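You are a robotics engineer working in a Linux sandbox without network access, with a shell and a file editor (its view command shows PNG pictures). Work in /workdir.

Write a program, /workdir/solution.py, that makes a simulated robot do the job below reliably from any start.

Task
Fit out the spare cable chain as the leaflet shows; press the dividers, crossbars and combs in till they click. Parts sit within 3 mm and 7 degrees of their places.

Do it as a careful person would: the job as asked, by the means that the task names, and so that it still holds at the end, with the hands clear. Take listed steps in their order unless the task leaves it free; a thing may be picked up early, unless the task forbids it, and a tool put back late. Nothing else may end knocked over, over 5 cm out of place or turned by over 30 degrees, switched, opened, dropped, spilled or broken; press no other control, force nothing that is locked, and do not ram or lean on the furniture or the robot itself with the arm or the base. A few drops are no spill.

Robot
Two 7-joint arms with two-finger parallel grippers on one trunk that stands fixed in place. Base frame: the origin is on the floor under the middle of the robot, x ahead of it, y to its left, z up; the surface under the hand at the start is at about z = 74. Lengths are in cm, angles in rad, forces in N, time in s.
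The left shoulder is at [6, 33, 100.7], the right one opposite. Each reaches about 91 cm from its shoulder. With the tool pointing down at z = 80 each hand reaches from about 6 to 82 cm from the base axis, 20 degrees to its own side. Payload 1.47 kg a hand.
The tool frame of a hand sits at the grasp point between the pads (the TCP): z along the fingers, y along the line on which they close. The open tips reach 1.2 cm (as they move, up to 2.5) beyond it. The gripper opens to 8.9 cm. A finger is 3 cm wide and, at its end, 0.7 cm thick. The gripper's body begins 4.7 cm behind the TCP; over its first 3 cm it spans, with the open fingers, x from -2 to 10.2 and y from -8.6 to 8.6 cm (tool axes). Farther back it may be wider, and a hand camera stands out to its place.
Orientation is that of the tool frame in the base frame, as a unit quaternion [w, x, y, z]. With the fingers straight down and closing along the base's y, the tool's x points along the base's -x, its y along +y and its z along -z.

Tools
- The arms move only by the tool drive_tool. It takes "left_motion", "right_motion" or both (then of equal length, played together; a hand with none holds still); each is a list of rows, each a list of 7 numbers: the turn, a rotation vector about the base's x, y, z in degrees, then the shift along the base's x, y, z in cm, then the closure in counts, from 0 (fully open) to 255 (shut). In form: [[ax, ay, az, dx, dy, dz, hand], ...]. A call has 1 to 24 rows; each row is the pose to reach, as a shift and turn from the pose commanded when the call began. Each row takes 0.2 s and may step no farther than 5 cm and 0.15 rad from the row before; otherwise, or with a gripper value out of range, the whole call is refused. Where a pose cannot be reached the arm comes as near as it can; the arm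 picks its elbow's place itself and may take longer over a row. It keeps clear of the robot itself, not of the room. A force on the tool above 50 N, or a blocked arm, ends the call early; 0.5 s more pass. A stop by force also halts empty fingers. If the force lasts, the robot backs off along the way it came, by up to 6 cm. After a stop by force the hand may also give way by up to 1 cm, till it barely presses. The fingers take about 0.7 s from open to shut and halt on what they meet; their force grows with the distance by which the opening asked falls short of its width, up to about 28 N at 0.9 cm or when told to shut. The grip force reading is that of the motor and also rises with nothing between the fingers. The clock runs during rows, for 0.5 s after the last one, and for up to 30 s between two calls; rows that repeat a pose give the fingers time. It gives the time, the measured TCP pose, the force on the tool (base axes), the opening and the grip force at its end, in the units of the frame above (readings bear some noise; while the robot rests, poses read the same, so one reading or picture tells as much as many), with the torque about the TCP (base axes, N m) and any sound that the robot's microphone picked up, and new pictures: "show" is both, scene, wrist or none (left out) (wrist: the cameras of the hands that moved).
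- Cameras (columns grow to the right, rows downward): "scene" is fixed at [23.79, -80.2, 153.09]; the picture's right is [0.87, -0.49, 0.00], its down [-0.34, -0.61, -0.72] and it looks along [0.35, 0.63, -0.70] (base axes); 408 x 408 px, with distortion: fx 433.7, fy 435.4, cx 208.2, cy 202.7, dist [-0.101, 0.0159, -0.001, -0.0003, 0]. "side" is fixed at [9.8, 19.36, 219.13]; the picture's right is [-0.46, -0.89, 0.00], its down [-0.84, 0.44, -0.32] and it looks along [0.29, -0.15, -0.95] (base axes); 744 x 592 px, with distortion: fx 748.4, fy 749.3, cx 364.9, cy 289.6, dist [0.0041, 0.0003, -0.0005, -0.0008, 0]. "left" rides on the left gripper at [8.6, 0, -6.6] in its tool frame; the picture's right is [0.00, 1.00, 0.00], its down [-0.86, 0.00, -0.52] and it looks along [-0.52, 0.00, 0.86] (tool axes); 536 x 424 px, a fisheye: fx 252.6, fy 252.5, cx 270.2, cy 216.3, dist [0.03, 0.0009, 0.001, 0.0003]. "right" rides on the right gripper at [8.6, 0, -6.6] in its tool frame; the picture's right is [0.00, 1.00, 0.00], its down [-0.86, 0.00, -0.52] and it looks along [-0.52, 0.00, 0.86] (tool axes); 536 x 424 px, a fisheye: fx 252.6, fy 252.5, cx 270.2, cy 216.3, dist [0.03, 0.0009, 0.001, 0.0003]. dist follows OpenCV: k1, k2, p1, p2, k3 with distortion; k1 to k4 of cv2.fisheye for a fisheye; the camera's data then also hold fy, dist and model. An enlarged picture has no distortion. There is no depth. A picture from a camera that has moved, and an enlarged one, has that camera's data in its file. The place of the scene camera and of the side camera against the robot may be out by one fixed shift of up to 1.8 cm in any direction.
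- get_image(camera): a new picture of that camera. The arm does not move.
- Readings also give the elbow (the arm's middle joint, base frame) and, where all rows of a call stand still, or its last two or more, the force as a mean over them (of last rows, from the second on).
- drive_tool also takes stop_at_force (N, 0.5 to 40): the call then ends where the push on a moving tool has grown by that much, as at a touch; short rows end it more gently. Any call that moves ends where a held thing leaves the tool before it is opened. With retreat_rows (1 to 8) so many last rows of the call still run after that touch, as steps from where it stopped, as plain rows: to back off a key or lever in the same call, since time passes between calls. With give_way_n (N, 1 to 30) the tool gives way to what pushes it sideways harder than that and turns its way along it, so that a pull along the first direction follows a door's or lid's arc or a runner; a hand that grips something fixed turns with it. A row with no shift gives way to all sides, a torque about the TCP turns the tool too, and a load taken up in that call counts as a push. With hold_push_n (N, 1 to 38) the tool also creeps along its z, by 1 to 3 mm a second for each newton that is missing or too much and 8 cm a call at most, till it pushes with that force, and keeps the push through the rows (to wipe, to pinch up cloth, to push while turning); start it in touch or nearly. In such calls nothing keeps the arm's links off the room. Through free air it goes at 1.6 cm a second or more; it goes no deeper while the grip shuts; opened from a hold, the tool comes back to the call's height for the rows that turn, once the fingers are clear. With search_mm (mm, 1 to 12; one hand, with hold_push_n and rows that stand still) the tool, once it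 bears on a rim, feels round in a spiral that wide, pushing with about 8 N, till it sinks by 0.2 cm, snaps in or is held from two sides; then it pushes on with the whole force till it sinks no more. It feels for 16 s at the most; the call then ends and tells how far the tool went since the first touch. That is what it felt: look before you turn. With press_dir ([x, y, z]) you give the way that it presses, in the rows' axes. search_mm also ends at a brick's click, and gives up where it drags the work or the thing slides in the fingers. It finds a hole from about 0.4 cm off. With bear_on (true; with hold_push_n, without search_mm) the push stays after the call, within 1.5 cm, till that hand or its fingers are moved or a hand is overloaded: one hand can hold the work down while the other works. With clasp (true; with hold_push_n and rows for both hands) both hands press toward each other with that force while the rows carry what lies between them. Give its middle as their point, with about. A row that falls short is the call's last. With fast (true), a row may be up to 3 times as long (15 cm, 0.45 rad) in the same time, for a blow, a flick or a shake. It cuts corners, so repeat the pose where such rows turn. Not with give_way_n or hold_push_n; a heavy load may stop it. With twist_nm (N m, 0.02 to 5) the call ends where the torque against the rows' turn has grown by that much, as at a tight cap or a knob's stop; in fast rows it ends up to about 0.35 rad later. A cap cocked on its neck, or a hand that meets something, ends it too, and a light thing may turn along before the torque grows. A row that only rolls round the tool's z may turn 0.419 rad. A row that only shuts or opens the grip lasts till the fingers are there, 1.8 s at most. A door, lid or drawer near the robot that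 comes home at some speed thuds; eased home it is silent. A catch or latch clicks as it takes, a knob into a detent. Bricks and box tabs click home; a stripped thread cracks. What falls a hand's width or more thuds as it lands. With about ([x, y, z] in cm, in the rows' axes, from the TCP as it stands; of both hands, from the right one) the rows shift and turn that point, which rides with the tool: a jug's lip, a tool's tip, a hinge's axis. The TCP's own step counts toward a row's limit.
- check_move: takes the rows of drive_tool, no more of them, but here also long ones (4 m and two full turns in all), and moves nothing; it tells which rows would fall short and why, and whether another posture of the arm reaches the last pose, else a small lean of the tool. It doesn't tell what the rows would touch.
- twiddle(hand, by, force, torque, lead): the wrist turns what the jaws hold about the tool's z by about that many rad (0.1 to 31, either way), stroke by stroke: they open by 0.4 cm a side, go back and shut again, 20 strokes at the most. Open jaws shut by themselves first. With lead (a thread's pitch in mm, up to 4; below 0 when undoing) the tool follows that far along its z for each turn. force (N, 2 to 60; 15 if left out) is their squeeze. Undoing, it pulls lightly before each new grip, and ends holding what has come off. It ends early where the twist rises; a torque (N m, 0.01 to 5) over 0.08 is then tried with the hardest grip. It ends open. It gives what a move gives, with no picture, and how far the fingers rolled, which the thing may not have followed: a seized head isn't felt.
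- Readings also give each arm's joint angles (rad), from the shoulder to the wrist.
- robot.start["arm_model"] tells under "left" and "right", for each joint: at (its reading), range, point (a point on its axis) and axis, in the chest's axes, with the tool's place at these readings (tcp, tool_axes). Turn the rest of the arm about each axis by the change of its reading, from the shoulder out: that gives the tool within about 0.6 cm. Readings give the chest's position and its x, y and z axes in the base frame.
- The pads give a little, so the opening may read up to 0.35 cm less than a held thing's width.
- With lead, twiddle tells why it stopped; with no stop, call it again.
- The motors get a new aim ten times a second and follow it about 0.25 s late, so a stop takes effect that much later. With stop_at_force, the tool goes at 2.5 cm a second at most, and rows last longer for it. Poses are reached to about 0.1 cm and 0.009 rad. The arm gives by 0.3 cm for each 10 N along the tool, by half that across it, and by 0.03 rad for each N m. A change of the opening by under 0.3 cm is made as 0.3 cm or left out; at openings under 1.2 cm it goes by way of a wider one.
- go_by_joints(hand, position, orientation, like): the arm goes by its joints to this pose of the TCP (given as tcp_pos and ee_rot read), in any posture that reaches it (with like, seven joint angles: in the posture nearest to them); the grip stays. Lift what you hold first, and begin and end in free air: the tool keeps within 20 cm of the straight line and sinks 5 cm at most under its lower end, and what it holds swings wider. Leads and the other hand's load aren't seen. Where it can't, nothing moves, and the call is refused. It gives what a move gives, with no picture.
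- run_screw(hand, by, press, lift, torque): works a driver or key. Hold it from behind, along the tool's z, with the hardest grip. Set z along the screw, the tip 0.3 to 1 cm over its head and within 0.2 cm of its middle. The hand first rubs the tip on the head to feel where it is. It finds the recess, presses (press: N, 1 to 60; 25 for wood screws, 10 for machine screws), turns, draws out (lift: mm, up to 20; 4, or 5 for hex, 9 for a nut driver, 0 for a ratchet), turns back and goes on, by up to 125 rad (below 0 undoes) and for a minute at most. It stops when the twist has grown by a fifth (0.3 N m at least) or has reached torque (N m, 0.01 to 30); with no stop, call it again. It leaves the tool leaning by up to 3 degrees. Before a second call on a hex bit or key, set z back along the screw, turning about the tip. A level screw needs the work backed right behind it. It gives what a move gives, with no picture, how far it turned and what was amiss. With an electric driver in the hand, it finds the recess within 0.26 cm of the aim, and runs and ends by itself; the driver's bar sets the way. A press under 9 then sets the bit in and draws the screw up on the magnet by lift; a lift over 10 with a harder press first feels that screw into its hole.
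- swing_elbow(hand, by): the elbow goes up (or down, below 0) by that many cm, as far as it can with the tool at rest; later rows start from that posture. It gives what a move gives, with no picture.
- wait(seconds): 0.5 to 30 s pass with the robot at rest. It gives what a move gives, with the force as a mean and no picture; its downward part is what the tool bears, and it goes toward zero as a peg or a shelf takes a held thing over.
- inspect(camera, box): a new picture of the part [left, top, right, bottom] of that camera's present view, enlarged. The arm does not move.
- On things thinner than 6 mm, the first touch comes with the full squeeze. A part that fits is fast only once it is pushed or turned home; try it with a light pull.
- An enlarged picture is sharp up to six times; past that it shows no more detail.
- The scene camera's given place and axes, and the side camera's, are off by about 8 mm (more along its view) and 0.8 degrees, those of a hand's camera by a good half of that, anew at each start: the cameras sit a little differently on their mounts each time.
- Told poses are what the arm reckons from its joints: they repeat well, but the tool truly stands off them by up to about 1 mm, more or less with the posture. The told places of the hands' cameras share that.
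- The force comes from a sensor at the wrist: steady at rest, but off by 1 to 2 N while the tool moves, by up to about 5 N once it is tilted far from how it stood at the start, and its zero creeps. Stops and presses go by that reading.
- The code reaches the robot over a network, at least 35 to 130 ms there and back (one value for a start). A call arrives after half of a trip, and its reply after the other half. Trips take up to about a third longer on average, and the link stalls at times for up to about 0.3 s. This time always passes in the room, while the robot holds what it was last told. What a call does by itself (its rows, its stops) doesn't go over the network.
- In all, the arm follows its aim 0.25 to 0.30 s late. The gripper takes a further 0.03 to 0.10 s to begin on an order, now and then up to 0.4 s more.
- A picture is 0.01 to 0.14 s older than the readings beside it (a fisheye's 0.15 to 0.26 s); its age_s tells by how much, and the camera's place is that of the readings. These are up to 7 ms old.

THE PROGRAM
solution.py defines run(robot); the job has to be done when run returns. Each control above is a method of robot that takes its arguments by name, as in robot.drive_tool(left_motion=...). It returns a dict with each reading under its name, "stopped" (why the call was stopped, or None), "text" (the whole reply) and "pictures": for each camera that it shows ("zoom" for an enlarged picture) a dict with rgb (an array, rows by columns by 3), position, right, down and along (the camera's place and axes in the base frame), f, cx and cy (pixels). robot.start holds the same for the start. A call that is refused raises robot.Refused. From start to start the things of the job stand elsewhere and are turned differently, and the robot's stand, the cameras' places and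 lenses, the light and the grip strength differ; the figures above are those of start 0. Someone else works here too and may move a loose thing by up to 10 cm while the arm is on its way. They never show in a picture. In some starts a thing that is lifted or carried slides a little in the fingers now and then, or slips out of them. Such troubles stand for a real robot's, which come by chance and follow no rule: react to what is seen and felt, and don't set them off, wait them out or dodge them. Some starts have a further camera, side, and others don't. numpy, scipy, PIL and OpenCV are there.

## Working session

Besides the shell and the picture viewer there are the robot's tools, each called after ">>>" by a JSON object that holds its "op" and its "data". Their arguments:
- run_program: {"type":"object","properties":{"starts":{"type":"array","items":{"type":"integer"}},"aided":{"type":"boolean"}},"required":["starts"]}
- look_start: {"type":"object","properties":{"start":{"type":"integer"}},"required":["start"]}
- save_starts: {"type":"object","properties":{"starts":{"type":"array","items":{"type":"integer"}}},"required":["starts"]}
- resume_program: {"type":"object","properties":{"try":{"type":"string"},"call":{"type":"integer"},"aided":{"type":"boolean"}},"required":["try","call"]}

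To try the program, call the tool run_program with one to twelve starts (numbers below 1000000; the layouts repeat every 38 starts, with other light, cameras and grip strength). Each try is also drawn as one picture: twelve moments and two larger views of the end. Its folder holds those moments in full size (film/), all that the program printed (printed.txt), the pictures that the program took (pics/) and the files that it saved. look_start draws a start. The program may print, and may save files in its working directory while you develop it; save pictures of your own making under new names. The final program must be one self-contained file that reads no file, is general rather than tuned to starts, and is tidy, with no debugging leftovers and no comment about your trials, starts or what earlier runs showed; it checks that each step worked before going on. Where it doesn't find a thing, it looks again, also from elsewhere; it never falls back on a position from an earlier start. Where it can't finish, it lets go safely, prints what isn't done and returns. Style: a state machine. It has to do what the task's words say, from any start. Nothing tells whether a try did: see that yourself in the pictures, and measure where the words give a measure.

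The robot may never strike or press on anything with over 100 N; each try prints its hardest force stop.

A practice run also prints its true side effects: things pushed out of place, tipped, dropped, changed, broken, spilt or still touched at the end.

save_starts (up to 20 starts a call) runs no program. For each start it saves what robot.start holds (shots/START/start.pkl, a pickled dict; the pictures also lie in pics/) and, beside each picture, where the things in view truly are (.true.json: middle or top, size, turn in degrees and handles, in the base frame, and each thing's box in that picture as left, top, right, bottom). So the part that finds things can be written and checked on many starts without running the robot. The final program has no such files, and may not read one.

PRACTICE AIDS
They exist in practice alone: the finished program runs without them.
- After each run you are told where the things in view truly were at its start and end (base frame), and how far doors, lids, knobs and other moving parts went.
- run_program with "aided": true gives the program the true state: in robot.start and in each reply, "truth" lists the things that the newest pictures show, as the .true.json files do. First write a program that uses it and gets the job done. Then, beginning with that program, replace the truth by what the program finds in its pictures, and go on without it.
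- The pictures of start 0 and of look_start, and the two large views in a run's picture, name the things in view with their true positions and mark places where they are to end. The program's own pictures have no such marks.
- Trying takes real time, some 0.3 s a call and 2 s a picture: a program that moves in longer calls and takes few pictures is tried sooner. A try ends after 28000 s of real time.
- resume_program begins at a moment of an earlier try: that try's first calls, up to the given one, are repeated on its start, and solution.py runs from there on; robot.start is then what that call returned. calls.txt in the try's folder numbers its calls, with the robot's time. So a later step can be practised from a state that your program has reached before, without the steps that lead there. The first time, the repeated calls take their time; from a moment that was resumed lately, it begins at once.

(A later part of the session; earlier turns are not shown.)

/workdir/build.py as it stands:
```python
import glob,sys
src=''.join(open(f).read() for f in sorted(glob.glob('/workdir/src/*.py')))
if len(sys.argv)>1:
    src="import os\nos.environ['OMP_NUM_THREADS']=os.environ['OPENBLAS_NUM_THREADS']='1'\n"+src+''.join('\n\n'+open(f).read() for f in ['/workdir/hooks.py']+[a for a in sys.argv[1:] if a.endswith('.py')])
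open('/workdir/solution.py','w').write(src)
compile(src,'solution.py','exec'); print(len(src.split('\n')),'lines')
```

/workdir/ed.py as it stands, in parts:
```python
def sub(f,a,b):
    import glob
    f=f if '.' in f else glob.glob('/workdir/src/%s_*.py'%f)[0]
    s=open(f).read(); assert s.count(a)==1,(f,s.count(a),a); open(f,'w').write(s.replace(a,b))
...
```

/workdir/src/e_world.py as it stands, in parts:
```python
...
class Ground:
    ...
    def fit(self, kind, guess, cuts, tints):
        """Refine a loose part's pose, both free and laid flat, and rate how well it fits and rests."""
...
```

```bash
cd /workdir && ls && wc -l src/* && cat t47.py && cat src/g_plan.py
```

```text
ba.py
build.py
cal.pkl
chain13.pkl
chainfit.py
collect.py
dev.py
dv.py
e1.py
e2.py
e3.py
e4.py
e5.py
ed.py
fing.py
hc0.pkl
hc1.pkl
hooks.py
hs0.pkl
hs1.pkl
hsr0.pkl
hsr1.pkl
inj.py
ins.py
kin0.py
lg.sh
lib0.py
lib1.py
lib2.py
loc
loc_base_0.res
loc_base_1.res
loc_new_0.res
loc_new_1.res
mksee.py
mont.py
o1.txt
o2.txt
old
pic.py
pics
pk.py
pk2.py
pv.pkl
rp.py
rs.sh
runs
sb.sh
sc.py
see
see.out
shots
solution.py
src
start0
t.py
t10.py
t11.py
t12.py
t13.py
t13s.py
t14.py
t15.py
t16.py
t17.py
t18.py
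t19.py
t2.py
t20.py
t21.py
t22.py
t23.py
t24.py
t25.py
t26.py
t27.py
t28.py
t29.py
t3.py
t30.py
t31.py
t32.py
t33.py
t34.py
t35.py
t36.py
t37.py
t38.py
t39.py
t4.py
t40.py
t41.py
t42.py
t43.py
t44.py
t45.py
t46.py
t47.py
t5.py
t6.py
t8.py
t9.py
touch.pkl
tsee.py
tsee2.py
tsee3.py
unused.py
v
worlds
x.py
x_survey.py
xd.txt
xp.txt
    98 src/a_base.py
   151 src/b_shape.py
   133 src/c_models.py
   378 src/d_view.py
   417 src/e_world.py
   297 src/f_arm.py
   566 src/g_plan.py
   530 src/h_job.py
  2570 total
exec(open('rp.py').read())
_s=search
def search(shape,guesses,views,spread,tints,*a):
    r=_s(shape,guesses,views,spread,tints,*a); builtins.print('search',guesses[:,:3,3].std(0),[ (T[:3,3].round(1).tolist(),round(float(match(shape,T[None],views,.05,tints)[0]),2)) for T in r])
    global V; V=views,tints; return r
job=replay('48_140',604,606,'measure'); arm=job.arm; f=FITS[0][2]
for x in np.arange(-6,-3.9,.2):
    T=shift(x,0,0)@arm.expected; g=fit_edges(CROSSBAR,T,f.views,np.geomspace(.15,.03,5),belief(T,[.04,.004,.004,.04,.1,.1]),.008)
    builtins.print('%.1f'%x,match(CROSSBAR,T[None],V[0],.05,V[1]),'%.2f'%g.score,g.count,pp(g.T),colour_merit(CROSSBAR,g.T,f.views[0],f.views[0].tint('blue')))


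# ---------------------------------------------------------------------------
# Planning grasps. A grasp is the pose of the tool in the part's frame.
# ---------------------------------------------------------------------------
SAFE = TABLE + 15   # the height at which the tool may swing about
HOVER = 9.0         # how far before a grasp the hand stops to look


class Pinch:
    """A way to close the jaws on a part: along one of its axes, between low and high, with the
    pads on the faces (boxes that are flat across that axis), in contact over at least that spread.
    Its grasps are step (cm) and turning (degrees) apart. With a skew (degrees), the finger at high
    stands on a ledge of the part, and the other one reaches deeper."""

    def __init__(self, shape, axis, low, high, faces, step, cost=0.0, spread=0.25, turning=15.0, skew=0.0):
        self.shape, self.axis, self.cost, self.spread = shape, np.eye(3)[axis], cost, spread
        self.step, self.turning, self.skew = step, turning, skew
        self.width, self.middle = high - low, (low + high) / 2
        bounds = [zip(face.min(0), face.max(0)) for face in faces]
        grids = [np.meshgrid(*[np.linspace(a, b, int((b - a) / 0.16) + 1 + (b > a)) for a, b in own]) for own in bounds]
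        self.contacts = np.vstack([np.stack(grid, -1).reshape(-1, 3) for grid in grids]) + self.middle * self.axis
        skin = shape.skin(0.3)
        self.juts = skin[np.abs(skin[:, axis] - self.middle) > self.width / 2 + 0.02]

    def rate(self, grasps):
        """How deep the pads bite, how widely the contact is spread, and the cost of that."""
        x, _, z = np.moveaxis(apply(inverse(grasps).astype(np.float32), self.contacts), 2, 0)
        depth = tip_of(self.width) - 0.12 - z
        covered = (np.abs(x) < 1.35) & (depth > 0) & (depth < 3.7)
        count = np.maximum(covered.sum(1), 1)
        bite = (depth * covered).max(1)
        offsets = [v - ((v * covered).sum(1) / count)[:, None] for v in (x, z)]
        spread = np.sqrt(sum((covered * offset ** 2).sum(1) for offset in offsets) / count)
        shallow = 0.4 / (np.minimum(bite, 1.2) + 0.01) + 8 * np.maximum(0.42 - bite, 0)
        return bite, spread, self.cost + 0.55 / (spread + 0.08) + shallow

    def dip(self, opening):
        """How much nearer the finger tips come to the ground as the jaws shut from that opening."""
        return tip_of(self.width) - tip_of(opening) + (opening - self.width) / 2 * np.tan(np.radians(self.skew))

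    def see(self, view, hold, colour):
        """The pose of the part between the pads, from a view that is given in the tool's frame. It is
        taken to sit near hold unless another pose fits clearly better, above all along the line of sight."""
        if not self.skew:
            axis = hold[:3, :3] @ self.axis
            upright = turn(np.cross(axis, Y * np.sign(axis[1])), angle(axis, Y * np.sign(axis[1])))
            hold = pose(upright[:3, :3] @ hold[:3, :3], hold[:3, 3])
            hold = shift(0, -apply(hold, self.middle * self.axis)[1], 0) @ hold
        free = np.r_[self.axis, 1 - self.axis] * ([0.1] * 3 + [0.2] * 3)
        play = 0.004 + 0.04 * np.r_[0, 0, 0, self.axis] + 0.008 * self.skew
        small = view.reduced(min(1.0, 35 / view.scale(hold[:3, 3])))
        tint, fine = small.tint(colour), view.tint(colour)
        sight = unit(hold[:3, 3] - view.eye)

        def refined(guess, freedom):
            prior = belief(guess, play + free * freedom)
            fit = fit_edges(self.shape, guess, [view], np.geomspace(0.15, 0.03, 5), prior, 0.008)
            fit.score = 0.8 * fit.score + 0.2 * colour_merit(self.shape, fit.T, view, fine)
            return fit

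        def likelihood(fit):
            length, degrees = gap(hold, fit.T)
            doubt = 0.16 * length + 0.008 * degrees + 0.35 * abs((fit.T - hold)[:3, 3] @ sight)
            return fit.score - min(doubt, 0.3) * (0.35 if self.shape is COMB else 1)    # its teeth show its distance

        fits = [refined(shift(0, 0, sag) @ hold, 0.12) for sag in np.linspace(-0.4, 0.4, 9)]
        far = free * np.r_[2, 2, 2, 1.6 * np.ptp(self.shape.corners, axis=0)]
        for spread, enough in ((free, 0.8), (4 * free, 0.6), (far, 0.55)):
            if max(fit.score for fit in fits) < enough:
                guesses = scatter(hold, spread, 2500)
                guesses = search(self.shape, guesses, [small], free + play, [tint], 120, 6, 0.6)
                fits += [refined(guess, 0.4) for guess in guesses]
        for _ in range(2):
            best = max(fits, key=likelihood)
            if best.score < 0.87:
                fits += [refined(guess, 0.6) for guess in scatter(best.T, free * [0.3, 0.3, 0.3, 0.8, 0.8, 0.8], 16)]
        return max(fits, key=likelihood)

    @cached_property
    def grasps(self):
        """All usable grasps of this kind, with their bites, spreads and costs."""
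        edge = shift(0, self.width / 2, tip_of(self.width))
        found, skewed = [], edge @ turn(X, -self.skew) @ inverse(edge)
        for R in turn(self.axis, np.arange(0, 360, self.turning)) @ frame(np.roll(self.axis, 1), self.axis):
            x, _, z = (self.contacts @ R[:3, :3]).T
            places = []
            for offset in self.step * np.arange(np.ceil((x.min() - 1) / self.step), (x.max() + 1) / self.step):
                top = z[np.abs(x - offset) < 1.35].min(initial=99)
                places += [(offset, self.middle, top + depth - tip_of(self.width))
                           for depth in (0.28, 0.36, 0.5, 0.62, 0.75, 0.9, 1.05, 1.25, 1.6, 1.95, 2.3, 2.7)]
            grasps = R @ pose(pos=places)
            bite, spread, cost = self.rate(grasps)
            jx, _, jz = np.moveaxis(apply(inverse(grasps), self.juts), 2, 0)
            good = ~((np.abs(jx) < 1.75) & (jz < tip_of(self.width) + (0.02 if self.skew else 0.15))).any(1)
            good &= (bite > 0.12) & (spread > self.spread)
            good &= apply(inverse(grasps), self.shape.corners)[..., 2].min(1) > -4.2
            for flip in (np.eye(4), HALF_TURN):
                found.append((grasps[good] @ skewed @ flip, bite[good], spread[good], cost[good]))
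        return [np.concatenate(column) for column in zip(*found)]


def both_ends(make):
    return [make(1), make(-1)]


PINCHES = {
    DIVIDERS: [Pinch(DIVIDER, 0, -1.3, 1.3, [box(0, 0.4, (-1.2, 2.2)), box(0, 1.2, (-1.6, -1.3))], 0.3, 0, 0.08, 7.5),
               Pinch(DIVIDER, 1, -0.2, 0.2, [box(2.6, 0, (-1.3, 0.4)),
                                             *both_ends(lambda s: box((s * 0.7, s * 1.3), 0, (0.5, 2.2)))], 0.3),
               Pinch(DIVIDER, 1, -0.6, 0.6, [box(2.6, 0, (-1.6, -1.3))], 0.3, 0.5),
               Pinch(DIVIDER, 2, -2.2, 2.2, both_ends(lambda s: box((s * 0.4, s * 0.9), 0.4, 0)), 0.25, 0.3, 0.18),
               Pinch(DIVIDER, 2, -2.2, -1.3, both_ends(lambda s: box(2.0, (s * 0.2, s * 0.6), 0)), 0.25, 2.0, skew=11)],
    SHELVES: [Pinch(SHELF, 0, -1.2, 1.2, [box(0, 3.0, 0.4)], 0.4),
              Pinch(SHELF, 1, -2.6, 2.6, [box(1.0, 0, 0.4)], 0.3),
              Pinch(SHELF, 2, -0.2, 0.2, [box(2.4, 3.0, 0)], 0.6, 0.5)],
    CROSSBARS: [Pinch(CROSSBAR, 0, -1.1, 1.1, [box(0, 11.6, (0, 0.7))], 0.7),
                Pinch(CROSSBAR, 2, 0, 0.7, [box(2.2, 8.4, 0)], 1.0, 0.5)],
    COMBS: [Pinch(COMB, 0, -0.6, 0.6, [box(0, 8.8, (-1.3, -0.1)),
                                       *[box(0, y, (0.1, 1.9)) for y in spans(1.3 * np.arange(-3, 4), 0.2)]], 0.45),
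            Pinch(COMB, 2, -1.9, 1.9, [box(0.88, 6.0, 0)], 0.35),
            Pinch(COMB, 2, -1.3, 1.9, both_ends(lambda s: box(1.2, (s * 3.5, s * 4.3), 0)), 0.2, 1.5, 0.3)],
}
SEATS = {
    DIVIDERS: [shift(x, y, 2.75) @ turn(Z, 90) for y in (PITCH, -PITCH) for x in (DIVIDER_X, -DIVIDER_X)],
    SHELVES: [shift(0, y, 3.35) @ turn(Z, 90) for y in (PITCH, -PITCH)],
    CROSSBARS: [shift(0, k * PITCH, 5.1) @ turn(Z, 90) for k in range(-2, 3)],
    COMBS: [shift(0, y, 2.45) @ turn(Z, 90) for y in (COMB_Y, -COMB_Y)],
}
# The pinch by which a part is set in, and the most lean, the most offset and the least bite for that.
SETTING = {DIVIDERS: (1, 32, 0.5, 1.6), SHELVES: (1, 32, 0.5, 0.75),
           CROSSBARS: (0, 32, 1.6, 0.4), COMBS: (0, 32, 1.1, 1.4)}


def setting_cost(kind, pinch, grasps, bite, cost, slack=1.0):
    """What it costs to set a part in with these grasps; infinite where it won't do."""
    which, lean, offset, least = SETTING[kind]
    tips = grasps[:, :3, 3] + (tip_of(pinch.width) - bite[:, None] / 2) * grasps[:, :3, 2]
    off = np.linalg.norm(tips[:, :2], axis=1)
    leaning = np.min([angle(grasps[:, :3, 2], -T[2, :3]) for T in kind.shape.alike], axis=0)
    good = (pinch is PINCHES[kind][which]) & (leaning < lean * slack) & (off < offset * slack) & (bite > least / slack)
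    hidden = np.maximum(-inverse(grasps)[:, 0, 3] - 0.3 * kind.shape.radius, 0)    # behind the fingers
    return np.where(good, cost + 0.06 * leaning + 0.8 * off + 2 * hidden, np.inf)


SHUT_TIPS = faces_of(prism(rounded(1.55, tip_of(0), tip_of(0) - 4, 0.38, False), 1, (-0.7, 0.7)))
OUTLINE = np.vstack([PALM.corners, box(3.2, 6.0, 2 * tip_of(0))])     # the gripper's outermost points, roughly


@lru_cache(maxsize=64)
def probes(opening):
    """Points on the gripper in groups, each with the margins (sideways, down) that it needs."""
    fine, coarse, tip = fingers(opening).skin(0.35), fingers(opening).skin(0.6), tip_of(opening)
    corners = fingers(opening).corners
    return [(corners[corners[:, 2] > tip - 0.45], 0.15, 0.02), (PALM.corners, 1.2, 0.6),
            (fine[fine[:, 2] > tip - 2.0], 0.15, 0.02), (coarse[coarse[:, 2] <= tip - 2.0], 0.3, 0.1),
            (PALM.skin(1.6), 1.2, 0.6)]


def fits_in(relief, poses, opening, room=0.0):
    """At which of the poses the gripper keeps clear of the relief, with that much room to spare sideways."""
    free = np.ones(len(poses), bool)
    for points, sideways, down in probes(round(opening, 1)):
        left = np.flatnonzero(free)
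        for k in range(0, len(left), 500):
            some = left[k:k + 500]
            free[some] = relief.clearance(apply(poses[some], points), sideways + room).min(1) > down
    return free


def back(T, length):
    return T @ shift(0, 0, -length)


def raised(T, height):
    return shift(0, 0, height) @ T


def above(arm, T, height=SAFE):
    """The poses at that height above T, drawn in a little where the arm is stretched."""
    T = np.array(T)
    inward = unit((arm.joints.shoulder - T[..., :3, 3]) * [1, 1, 0])
    T[..., 2, 3] = np.maximum(T[..., 2, 3], height)
    T[..., :3, 3] += inward * np.clip(arm.joints.stretch(T) - arm.joints.SPAN + 3, 0, 5)[..., None]
    return T


def hands_apart(giver, giver_width, taker, taker_width):
    """The least distance between two grippers while one takes over from the other."""
    least = np.inf
    for a, wide_a, b, wide_b in ((giver, giver_width, taker, taker_width), (taker, taker_width, giver, giver_width)):
        for opening, lengths in ((wide_b, (0,)), (wide_b + 1.0, (0, 1.5, 4))):
            points = np.vstack([group[0] for group in probes(round(opening, 1))[2:]])
            for length in lengths:
                local = apply(inverse(a) @ back(b, length), points)
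                local = local[np.linalg.norm(local, axis=1) < 20]
                least = min(least, fingers(round(wide_a, 1)).distance(local).min(), PALM.distance(local).min() - 0.5)
    return least


# How to pick a part up, and what then. q: the joint angles above it.
Pick = namedtuple("Pick", "arm pinch grasp opening q cost sequel")
# How to slide it, dragged under the finger tips or shoved by them, from their first pose to their last.
Nudge = namedtuple("Nudge", "arm drag first last q end cost")


class Planner:
    """Plans for one part, in the world as it stands. seats: the places that are open to it."""

    def __init__(self, world, arms, thing, seats):
        self.world, self.arms, self.thing, self.kind, self.seats = world, arms, thing, thing.kind, seats
        self.relief, self.whole = world.relief(thing), world.relief()

    def other(self, arm):
        return self.arms[self.arms.index(arm) - 1]

    def cheapest(self, arm, paths, costs, batch=20, batches=4):
        """Of the paths that the arm can follow, the (index, cost, first joint angles) of the cheapest."""
        costs, usable = costs.copy(), np.isfinite(costs)
        leeway = np.min([self.world.leeway(apply(paths[usable, k], OUTLINE)) for k in (0, 1)], axis=0)
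        costs[usable] += 0.15 * np.maximum(5 - leeway, 0) ** 2 + 9 * (leeway < 0.5)
        excess = arm.joints.stretch(paths).max(1) - arm.joints.SPAN
        guess = costs + np.where(excess < 0, 0.1 * np.maximum(excess + 4, 0) ** 2, np.inf)
        order = np.argsort(guess)[:np.isfinite(guess).sum()]
        first = np.unique(np.round(paths[order, 0, :3, :2].reshape(-1, 6) * 6), True, axis=0)[1]
        order = order[np.sort(first)]
        found = []
        for k in range(0, min(len(order), batch * batches), batch):
            some = order[k:k + batch]
            q, strain = arm.joints.postures(paths[some])
            found += [(j, costs[j] + s, angles) for j, s, angles in zip(some, strain, q) if np.isfinite(s)]
            if found:
                break
        return sorted(found, key=lambda entry: entry[1])
< truncated lines 367-476 >
...ove(arm, back(tools, HOVER)), back(tools, HOVER), tools,
                          above(arm, raised(tools, 7))], 1)
        underreach = np.maximum(apply(self.thing.T, self.kind.shape.corners)[:, 2].min()
                                - back(tools, -tip_of(pinch.width))[:, 2, 3], 0)
        sequels = {"set": lambda: self.settings(arm, pinch, grasps,
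                                                setting_cost(self.kind, pinch, grasps, bite, 0 * firmness))[0],
                   "pass": lambda: 1.5 + self.passings(arm, pinch, grasps)[0].min(1, initial=np.inf),
                   "lay": lambda: 7.0 + 1.5 * self.thing.lays + 3 * underreach
                   + 0.3 * np.linalg.norm(tools[:, :3, 3] - self.thing.place, axis=1)}
        for sequel, further in sequels.items():
            if sequel != "lay" and not self.seats:
                continue
            for k, cost, q in self.cheapest(arm, paths, firmness + extra + further())[:6]:
                if sequel != "pass" or self.passing(arm, pinch, grasps[k], 0.4):
                    yield Pick(arm, pinch, grasps[k], openings[k], q, cost, sequel)
                    if sequel == "set" and cost < 4:
                        return
                    break

    def pick(self):
        found = [pick for arm in self.arms for pinch in PINCHES[self.kind] for pick in self.picks(arm, pinch)]
        return min(found, key=lambda pick: pick.cost, default=None)

    def laying(self, arm, grasp):
        """Where the arm lays the part aside: the part's pose there and the joint angles above it, or None."""
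        shape = self.kind.shape
        spots = np.array([[x, y, TABLE] for x in np.arange(34, 72, 2.0) for y in np.arange(-44, 45, 2.0)])
        ring = turn(Z, np.arange(0, 360, 10.0))[:, :3, 0]
        radii = [0, 1.4, 2.8, *(shape.radius + np.array([-1, 0.4, 1.8, 3.2, 4.6]))]
        crowding = sum((self.relief.clearance(spots[:, None] + ring * r, 0.75) < -0.2).any(1) * weight
                       for r, weight in zip(radii, [99] * 5 + [5, 2, 1]))
        costs = crowding + 0.06 * np.linalg.norm((spots - [40, 0, TABLE]) * [1, 1.3, 0], axis=1)
        for rests in ([*self.kind.rests, np.eye(4)], [pose(self.thing.T[:3, :3])]):
            turns = turn(Z, np.arange(0, 360, 30.0))[:, None, None] @ np.array(rests)[:, None] @ shape.alike
            odds = np.broadcast_to(np.arange(len(rests))[:, None] * 3.0, turns.shape[:3]).ravel()
            turns = turns.reshape(-1, 4, 4)
            for k in np.argsort(costs)[:min(12, (costs < 99).sum()):3]:
                parts = self.relief.settled(shape, shift(spots[k]) @ turns)
                drop = np.full(len(parts), np.inf)
                for height in (2.5, 1.8, 1.2, 0.8, 0.5, 0.25, 0.1, 0.03):
                    drop[fits_in(self.relief, raised(parts, height) @ grasp, arm.pinch.width)
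                         & fits_in(self.relief, raised(parts, height) @ grasp, arm.pinch.width + 1.0)] = height
                parts[:, 2, 3] += np.minimum(drop, 3)
                tools = parts @ grasp
                paths = np.stack([above(arm, tools), tools, back(tools, 4)], 1)
                for j, _, q in self.cheapest(arm, paths, odds + 5 * drop + 0.02 * angle(tools[:, :3, 2], -Z))[:1]:
                    return parts[j], q
        return None

    def lookout(self, arm, point, points, distance=26.0):
        """Two poses side by side from which the arm's camera sees the points well, with the joint angles
        and the cost; or None."""
        ring = turn(Z, np.arange(0, 360, 45.0))
        sights = np.concatenate([[np.eye(4)]] + [ring @ turn(Y, lean) for lean in (18, 35, 50)])
        hidden = np.zeros((len(sights), len(points)), bool)
        for shape, T in self.world.bodies(self.thing, point, 12):
            eyes = apply(inverse(T), point + distance * sights[:, :3, 2])
            hidden |= [shape.hides(eye, apply(inverse(T), points), 0.3) for eye in eyes]
        cameras = (shift(point) @ sights @ shift(0, 0, distance))[:, None] @ ring @ DOWN
        tools = (cameras @ turn(X, -17) @ inverse(arm.mount)).reshape(-1, 4, 4)
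        paths = np.stack([tools @ shift(0, s, 0) for s in (-4.5, 4.5)], 1)
        paths[..., 2, 3] += np.maximum(SAFE - 1 - paths[..., 2, 3].min(1, keepdims=True), 0)
        costs = np.repeat(8 * hidden.mean(1) + 0.03 * angle(sights[:, :3, 2], Z), len(ring))
        costs += 0.01 * angle(tools[:, :3, 2], -Z)
        for side in paths.transpose(1, 0, 2, 3):
            costs[~fits_in(self.relief, raised(side, -2), OPEN, 1.0)] = np.inf
        for k, cost, q in self.cheapest(arm, paths, costs)[:1]:
            return paths[k], q, cost
        return None

    def pushing(self):
        """How to press on top of the part: the arm, the tool's pose and the joint angles above it; or None."""
        top = self.thing.place + Z * self.kind.shape.corners[:, 2].max()
        tools = back(pose(pos=top) @ turn(Z, np.arange(0, 360, 90.0)) @ DOWN, tip_of(0))
        costs = np.where(fits_in(self.relief, raised(tools, -0.2), 0), np.abs(tools[:, 0, 0]), np.inf)
        found = [(cost, arm, tools[k], q) for arm in self.arms
                 for k, cost, q in self.cheapest(arm, np.stack([above(arm, back(tools, HOVER)), tools], 1), costs)]
        return min(found, key=lambda entry: entry[0])[1:] if found else None

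    def set_down(self, arm, count, behind):
        """Random level ways, and poses of the arm's shut finger tips (with points on them) that are set down on
        the part or behind it."""
        x, y, _ = self.thing.place - arm.joints.shoulder
        reaching = RANDOM.random(count) < 0.5
        heading = np.degrees(np.arctan2(y, x)) + RANDOM.normal(0, np.where(reaching, 15, 360))
        lean = RANDOM.uniform(0, np.where(reaching, 55, 35))
        roll = RANDOM.normal(90 * RANDOM.integers(0, 4, count), RANDOM.choice([2, 45], count))
        ways = turn(Z, RANDOM.integers(0, 24, count) * 15.0)[:, :3, 0]
        spots = RANDOM.normal(RANDOM.choice(apply(self.thing.T, self.kind.shape.skin(0.5)), count), [0.5, 0.5, 0])
        spots -= behind * ways * RANDOM.uniform(0.8, 2.0 + lean / 30)[:, None]
        tools = back(pose(pos=spots) @ turn(Z, heading) @ turn(Y, -lean) @ turn(Z, roll) @ DOWN, tip_of(0))
        chosen = np.flatnonzero(arm.joints.stretch(tools) < arm.joints.SPAN)[:count // 6]
        tips = fingers(0).skin(0.5)
        tips = apply(tools[chosen], tips[tips[:, 2] > tip_of(0) - 2]).astype(np.float32)
        lift = (0.06 - self.whole.clearance(tips, 0.15).min(1))[:, None] * Z
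        return ways[chosen], pose(pos=lift) @ tools[chosen], tips + lift[:, None].astype(np.float32)

    def strokes(self, arm, drag):
        """Poses of the arm's shut finger tips from which they would drag the part or shove it, the ways and costs."""
        ways, tools, tips = self.set_down(arm, 60000 if drag else 150000, not drag)
        own = Relief([(self.kind.shape, self.thing.T)], TABLE - 9)
        if drag:
            heights = own.clearance(tips, -0.15)
            weights = np.exp(-np.abs(heights) / 0.05)[..., None] + 1e-9
            off = ((weights * tips).sum(1) / weights.sum(1) - apply(self.thing.T, self.kind.shape.middle))[:, :2]
            good = (heights.min(1) < 0.15) & (self.relief.clearance(tips, 0.15).min(1) > 0.3)
            doubt = 2 + 4 * np.linalg.norm(off, axis=1) / self.kind.shape.radius + 0.03 * angle(tools[:, :3, 2], -Z)
        else:
            catch = -own.clearance(tips + 0.9 * ways[:, None].astype(np.float32)).min(1)
            good, doubt = catch > 0.2, 10 * np.maximum(0.45 - catch, 0)
        chosen = np.flatnonzero(good & (arm.joints.stretch(tools) < arm.joints.SPAN - 0.5))
        for length in (0, 1.5, 4):
            chosen = chosen[fits_in(self.relief if drag else self.whole, back(tools[chosen], length), 0)]
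        _, group, sizes = np.unique(ways[chosen], False, True, True, axis=0)
        chosen = chosen[np.argsort(RANDOM.random(len(chosen)) * sizes[group.ravel()])[:1000]]
        tools, ways = tools[chosen], ways[chosen]
        jammed = sum(8 * np.exp(-(angle(ways, jam) / 40) ** 2) for jam in self.thing.jams)
        tight = ~fits_in(self.relief if drag else self.whole, tools, 0, 0.15)
        return tools, ways, 0.02 * angle(tools[:, :3, 2], -Z) + doubt[chosen] + tight + jammed + self.missed(tools)

    def shoved(self, T, tips, ways):
        """The part's poses once it has yielded to the finger tips; whether they touch it, and whether from the side."""
        shape, rows = self.kind.shape, np.arange(len(T))
        skin = shape.skin(shape.radius / 8)
        inertia = apply(self.thing.T, skin)[:, :2].var(0).sum()
        normals = tips[:, :3, :3] @ SHUT_TIPS[:, :3].T
        level = np.linalg.norm(normals[:, :2], axis=1) + 1e-6
        contacts = []
        for _ in range(2):
            points = apply(T, skin)
            local = apply(inverse(raised(tips, 0.15)), points)
            depths = -(local @ SHUT_TIPS[:, :3].T + SHUT_TIPS[:, 3]) / level[:, None]
            point = depths.min(2).argmax(1)
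            face = depths[rows, point].argmin(1)
            depth, normal = depths[rows, point, face], unit(normals[rows, :, face] * [1, 1, 0])
            contacts.append((depth > 0, level[rows, face] > 0.6))
            middle = apply(T, shape.middle[None])[:, 0]
            force, lever = normal + 0.6 * ways, points[rows, point] - middle
            spin = np.cross(lever, force) * Z / inertia
            size = np.maximum(depth, 0) / np.maximum(((force + np.cross(spin, lever)) * normal).sum(1), 0.3)
            T = pose(pos=middle) @ twist(np.c_[spin, force] * size[:, None]) @ pose(pos=-middle) @ T
        return T, *contacts[0]

    def slides(self, tools, ways, drag, step=0.25):
        """Slide the part in thought. Yields, for several lengths, the strokes that get so far, with the
        poses of the tool and of the part then."""
        skin = self.kind.shape.skin(self.kind.shape.radius / 8)
        sunk = np.minimum(self.relief.clearance(apply(self.thing.T, skin), -0.15), 0)
        spins = turn(Z, drag * step * RANDOM.choice([-8, -4, -2, 0, 0, 2, 4, 8], len(tools)))
        alive, T = np.arange(len(tools)), np.tile(self.thing.T, (len(tools), 1, 1))
        for length in np.arange(step, 12.1 - 6 * drag, step):
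            if not len(alive):
                return
            motion = pose(pos=tools[:, :3, 3] + step * ways[alive]) @ spins[alive] @ pose(pos=-tools[:, :3, 3])
            tools = motion @ tools
            if drag:
                T, good = motion @ T, True
            else:
                T, touching, sideways = self.shoved(T, tools, ways[alive])
                good = np.where(touching, sideways, length < 1.3)
            climb = np.maximum(sunk - self.relief.clearance(apply(T, skin), -0.15), 0).max(1)
            T[:, 2, 3] += climb
            good &= climb < 0.25
            if length % 1 == 0 or length < 2 * drag:
                good[good] = fits_in(self.relief, tools[good], 0)
            alive, tools, T = alive[good], tools[good], T[good]
            if 1 - drag <= length <= 2 or length in (2.5, 3, 4, 6, 8, 10, 12):
                yield length, alive, tools, T

    def ease(self, ends):
        """The cost of picking the part up, were it slid to these poses. Where there would still be no
        way, it tells how far the part is out of reach, how crowded it is and how little has changed."""
        shape, start = self.kind.shape, self.thing.T
        lowest = apply(start, shape.corners)[:, 2].min()
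        ends = ends.copy()
        ends[:, 2, 3] = np.minimum(ends, self.relief.settled(shape, ends))[:, 2, 3]
        points = apply(ends, shape.skin(1.0))
        far = np.min([np.linalg.norm(ends[:, :3, 3] - arm.joints.shoulder, axis=1) for arm in self.arms], 0)
        change = np.linalg.norm(points - apply(start, shape.skin(1.0)), axis=2).mean(1)
        best = (33 + np.maximum(far - 70, 0) - self.relief.clearance(points, 2.4).clip(None, 0).mean(1)
                - 3 * np.minimum(change, 2.0) - 0.3 * change + 99 * (change < 0.6))
        for pinch in PINCHES[self.kind]:
            grasps, bite, _, cost = pinch.grasps
            tools = start @ grasps
            chosen = np.flatnonzero((bite > 0.3) & (tools[:, 2, 2] < -0.4))
            chosen = chosen[fits_in(Relief([], lowest), tools[chosen], pinch.width + 0.5)]
            chosen = chosen[np.argsort(cost[chosen])]
            rough = np.round(tools[chosen, :3].reshape(-1, 12) * np.tile([3, 3, 3, 0.6], 3))
            for k in chosen[np.sort(np.unique(rough, True, axis=0)[1])][:60]:
                tools = ends @ grasps[k]
                stretch = np.min([arm.joints.stretch(tools) for arm in self.arms], 0) - Kinematics.SPAN
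                total = cost[k] + 0.02 * angle(tools[0, :3, 2], -Z) + np.maximum(stretch + 5, 0) + 99 * (stretch > -0.5)
                for opening, room, more in ((0.3, -0.15, 9.0), (0.6, 0, 3.0), (1.3, 0.45, 0.0)):
                    better = total + more < best
                    better[better] = fits_in(self.relief, tools[better], pinch.width + opening, room)
                    best[better] = total[better] + more
        on_table = ((points[..., :2] > AREA[0] + 11) & (points[..., :2] < AREA[1] - 11)).all((1, 2))
        return best + 50 * ~on_table

    def nudge(self, present):
        """The cheapest way to slide the part to where it can be picked up, or None. present is what
        picking it up costs where it lies, and so about what it costs close by."""
        options = []
        for arm, drag in itertools.product(self.arms, (False, True)):
            tools, ways, costs = self.strokes(arm, drag)
            for length, alive, lasts, ends in self.slides(tools, ways, drag):
                options += [(arm, drag, tools[k], last, end, costs[k] + 0.15 * length)
                            for k, last, end in zip(alive, lasts, ends)]
        if not options:
            return None
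        arms, drags, first, last, ends, costs = map(np.array, zip(*options))
        change = np.c_[ends[:, :2, 3] - self.thing.place[:2], 2 * untwist(ends @ inverse(self.thing.T))[:, 2]]
        _, some, group = np.unique(np.round(3 * change / np.sqrt(np.abs(change) + 0.05)), True, True, axis=0)
        here, *there = self.ease(np.concatenate([[self.thing.T], ends[some]]))
        costs = costs + np.array(there)[group.ravel()] + 0.03 * gap(self.thing.T, ends)[1]
        moved = np.linalg.norm(change, axis=1)
        costs += np.where(moved > 0.25, np.clip(present - here - 3, 0, 15) * np.exp(-moved ** 2), np.inf)
        found = []
        for arm in self.arms:
            paths = np.stack([above(arm, back(first, HOVER)), back(first, HOVER), first, last, back(last, 5)], 1)
            found += [Nudge(arm, drags[k], first[k], last[k], q, ends[k], cost)
                      for k, cost, q in self.cheapest(arm, paths, np.where(arms == arm, costs, np.inf))[:1]]
        return min(found, key=lambda nudge: nudge.cost, default=None)
```

```bash
cd /workdir && cat ed.py && python - <<'E'
exec(open('ed.py').read())
sub('g',"            if max(fit.score for fit in fits) < enough:\n","            if max(fits, key=likelihood).score < enough:\n")
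E
python build.py dev && timeout 500 python t47.py 2>&1 | tail -30
```

```text
def sub(f,a,b):
    import glob
    f=f if '.' in f else glob.glob('/workdir/src/%s_*.py'%f)[0]
    s=open(f).read(); assert s.count(a)==1,(f,s.count(a),a); open(f,'w').write(s.replace(a,b))
def between(f,a,b,new):
    import glob
    f=f if '.' in f else glob.glob('/workdir/src/%s_*.py'%f)[0]
    s=open(f).read(); assert s.count(a)==1,(f,s.count(a),a); i=s.index(a); j=s.index(b,i+1) if b else len(s); open(f,'w').write(s[:i]+new+s[j:])
2678 lines
== measure crossbar call 604 cpu 1 setbacks 0
#606 pic left [135, 137, 410, 412]
search [0.2 0.  0.2] [([-0.4, -0.0, 2.0], 0.19), ([-0.1, -0.0, 2.3], 0.18), ([-0.4, -0.0, 2.1], 0.18), ([-0.5, -0.0, 1.9], 0.18), ([-0.3, -0.0, 2.1], 0.18), ([-0.6, 0.0, 2.4], 0.16)]
search [0.78 0.   0.82] [([-2.1, 0.0, 3.1], 0.49), ([-1.4, 0.0, 3.6], 0.41), ([-2.0, 0.1, 1.3], 0.4), ([-1.1, -0.1, 3.0], 0.39), ([-1.9, 0.1, 1.1], 0.38), ([-1.4, 0.1, 2.5], 0.37)]
search [3.67 0.   0.45] [([-5.0, 0.1, 2.1], 0.73)]
    see 0.93 n154 d[-5.23  0.04  0.03] r[ 0.8 -0.2 -0.4] hold [-5.25  0.03  2.32]  (0.7s)
== lay crossbar call 606 cpu 1 setbacks 0
end of tape
-6.0 [0.06] 0.46 214.0 [-11.25   0.07   2.34] r[-127.2 -126.3   -1.2] 0.5021925943949214
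-5.8 [0.06] 0.47 214.0 [-11.05   0.07   2.34] r[-127.2 -126.3   -1.2] 0.5160330528583943
-5.6 [0.05] 0.49 214.0 [-10.85   0.07   2.34] r[-127.2 -126.3   -1.2] 0.5282501889644746
-5.4 [0.07] 0.49 214.0 [-10.65   0.07   2.34] r[-127.2 -126.3   -1.2] 0.5413703928651343
-5.2 [0.12] 0.50 214.0 [-10.45   0.07   2.34] r[-127.2 -126.3   -1.2] 0.5587362247027099
-5.0 [0.15] 0.52 214.0 [-10.25   0.07   2.34] r[-127.2 -126.3   -1.2] 0.5710278046083845
-4.8 [0.14] 0.52 214.0 [-10.05   0.06   2.34] r[-127.3 -126.3   -1.2] 0.5829810035657256
-4.6 [0.17] 0.54 214.0 [-9.85  0.06  2.34] r[-127.2 -126.3   -1.2] 0.5941445408566262
-4.4 [0.17] 0.55 214.0 [-9.65  0.06  2.35] r[-127.3 -126.3   -1.2] 0.6062026298196459
-4.2 [0.18] 0.57 212.0 [-9.45  0.06  2.35] r[-127.3 -126.4   -1.2] 0.6185099853511098
-4.0 [0.25] 0.59 212.0 [-9.25  0.06  2.35] r[-127.3 -126.3   -1.2] 0.6272453791867678
```

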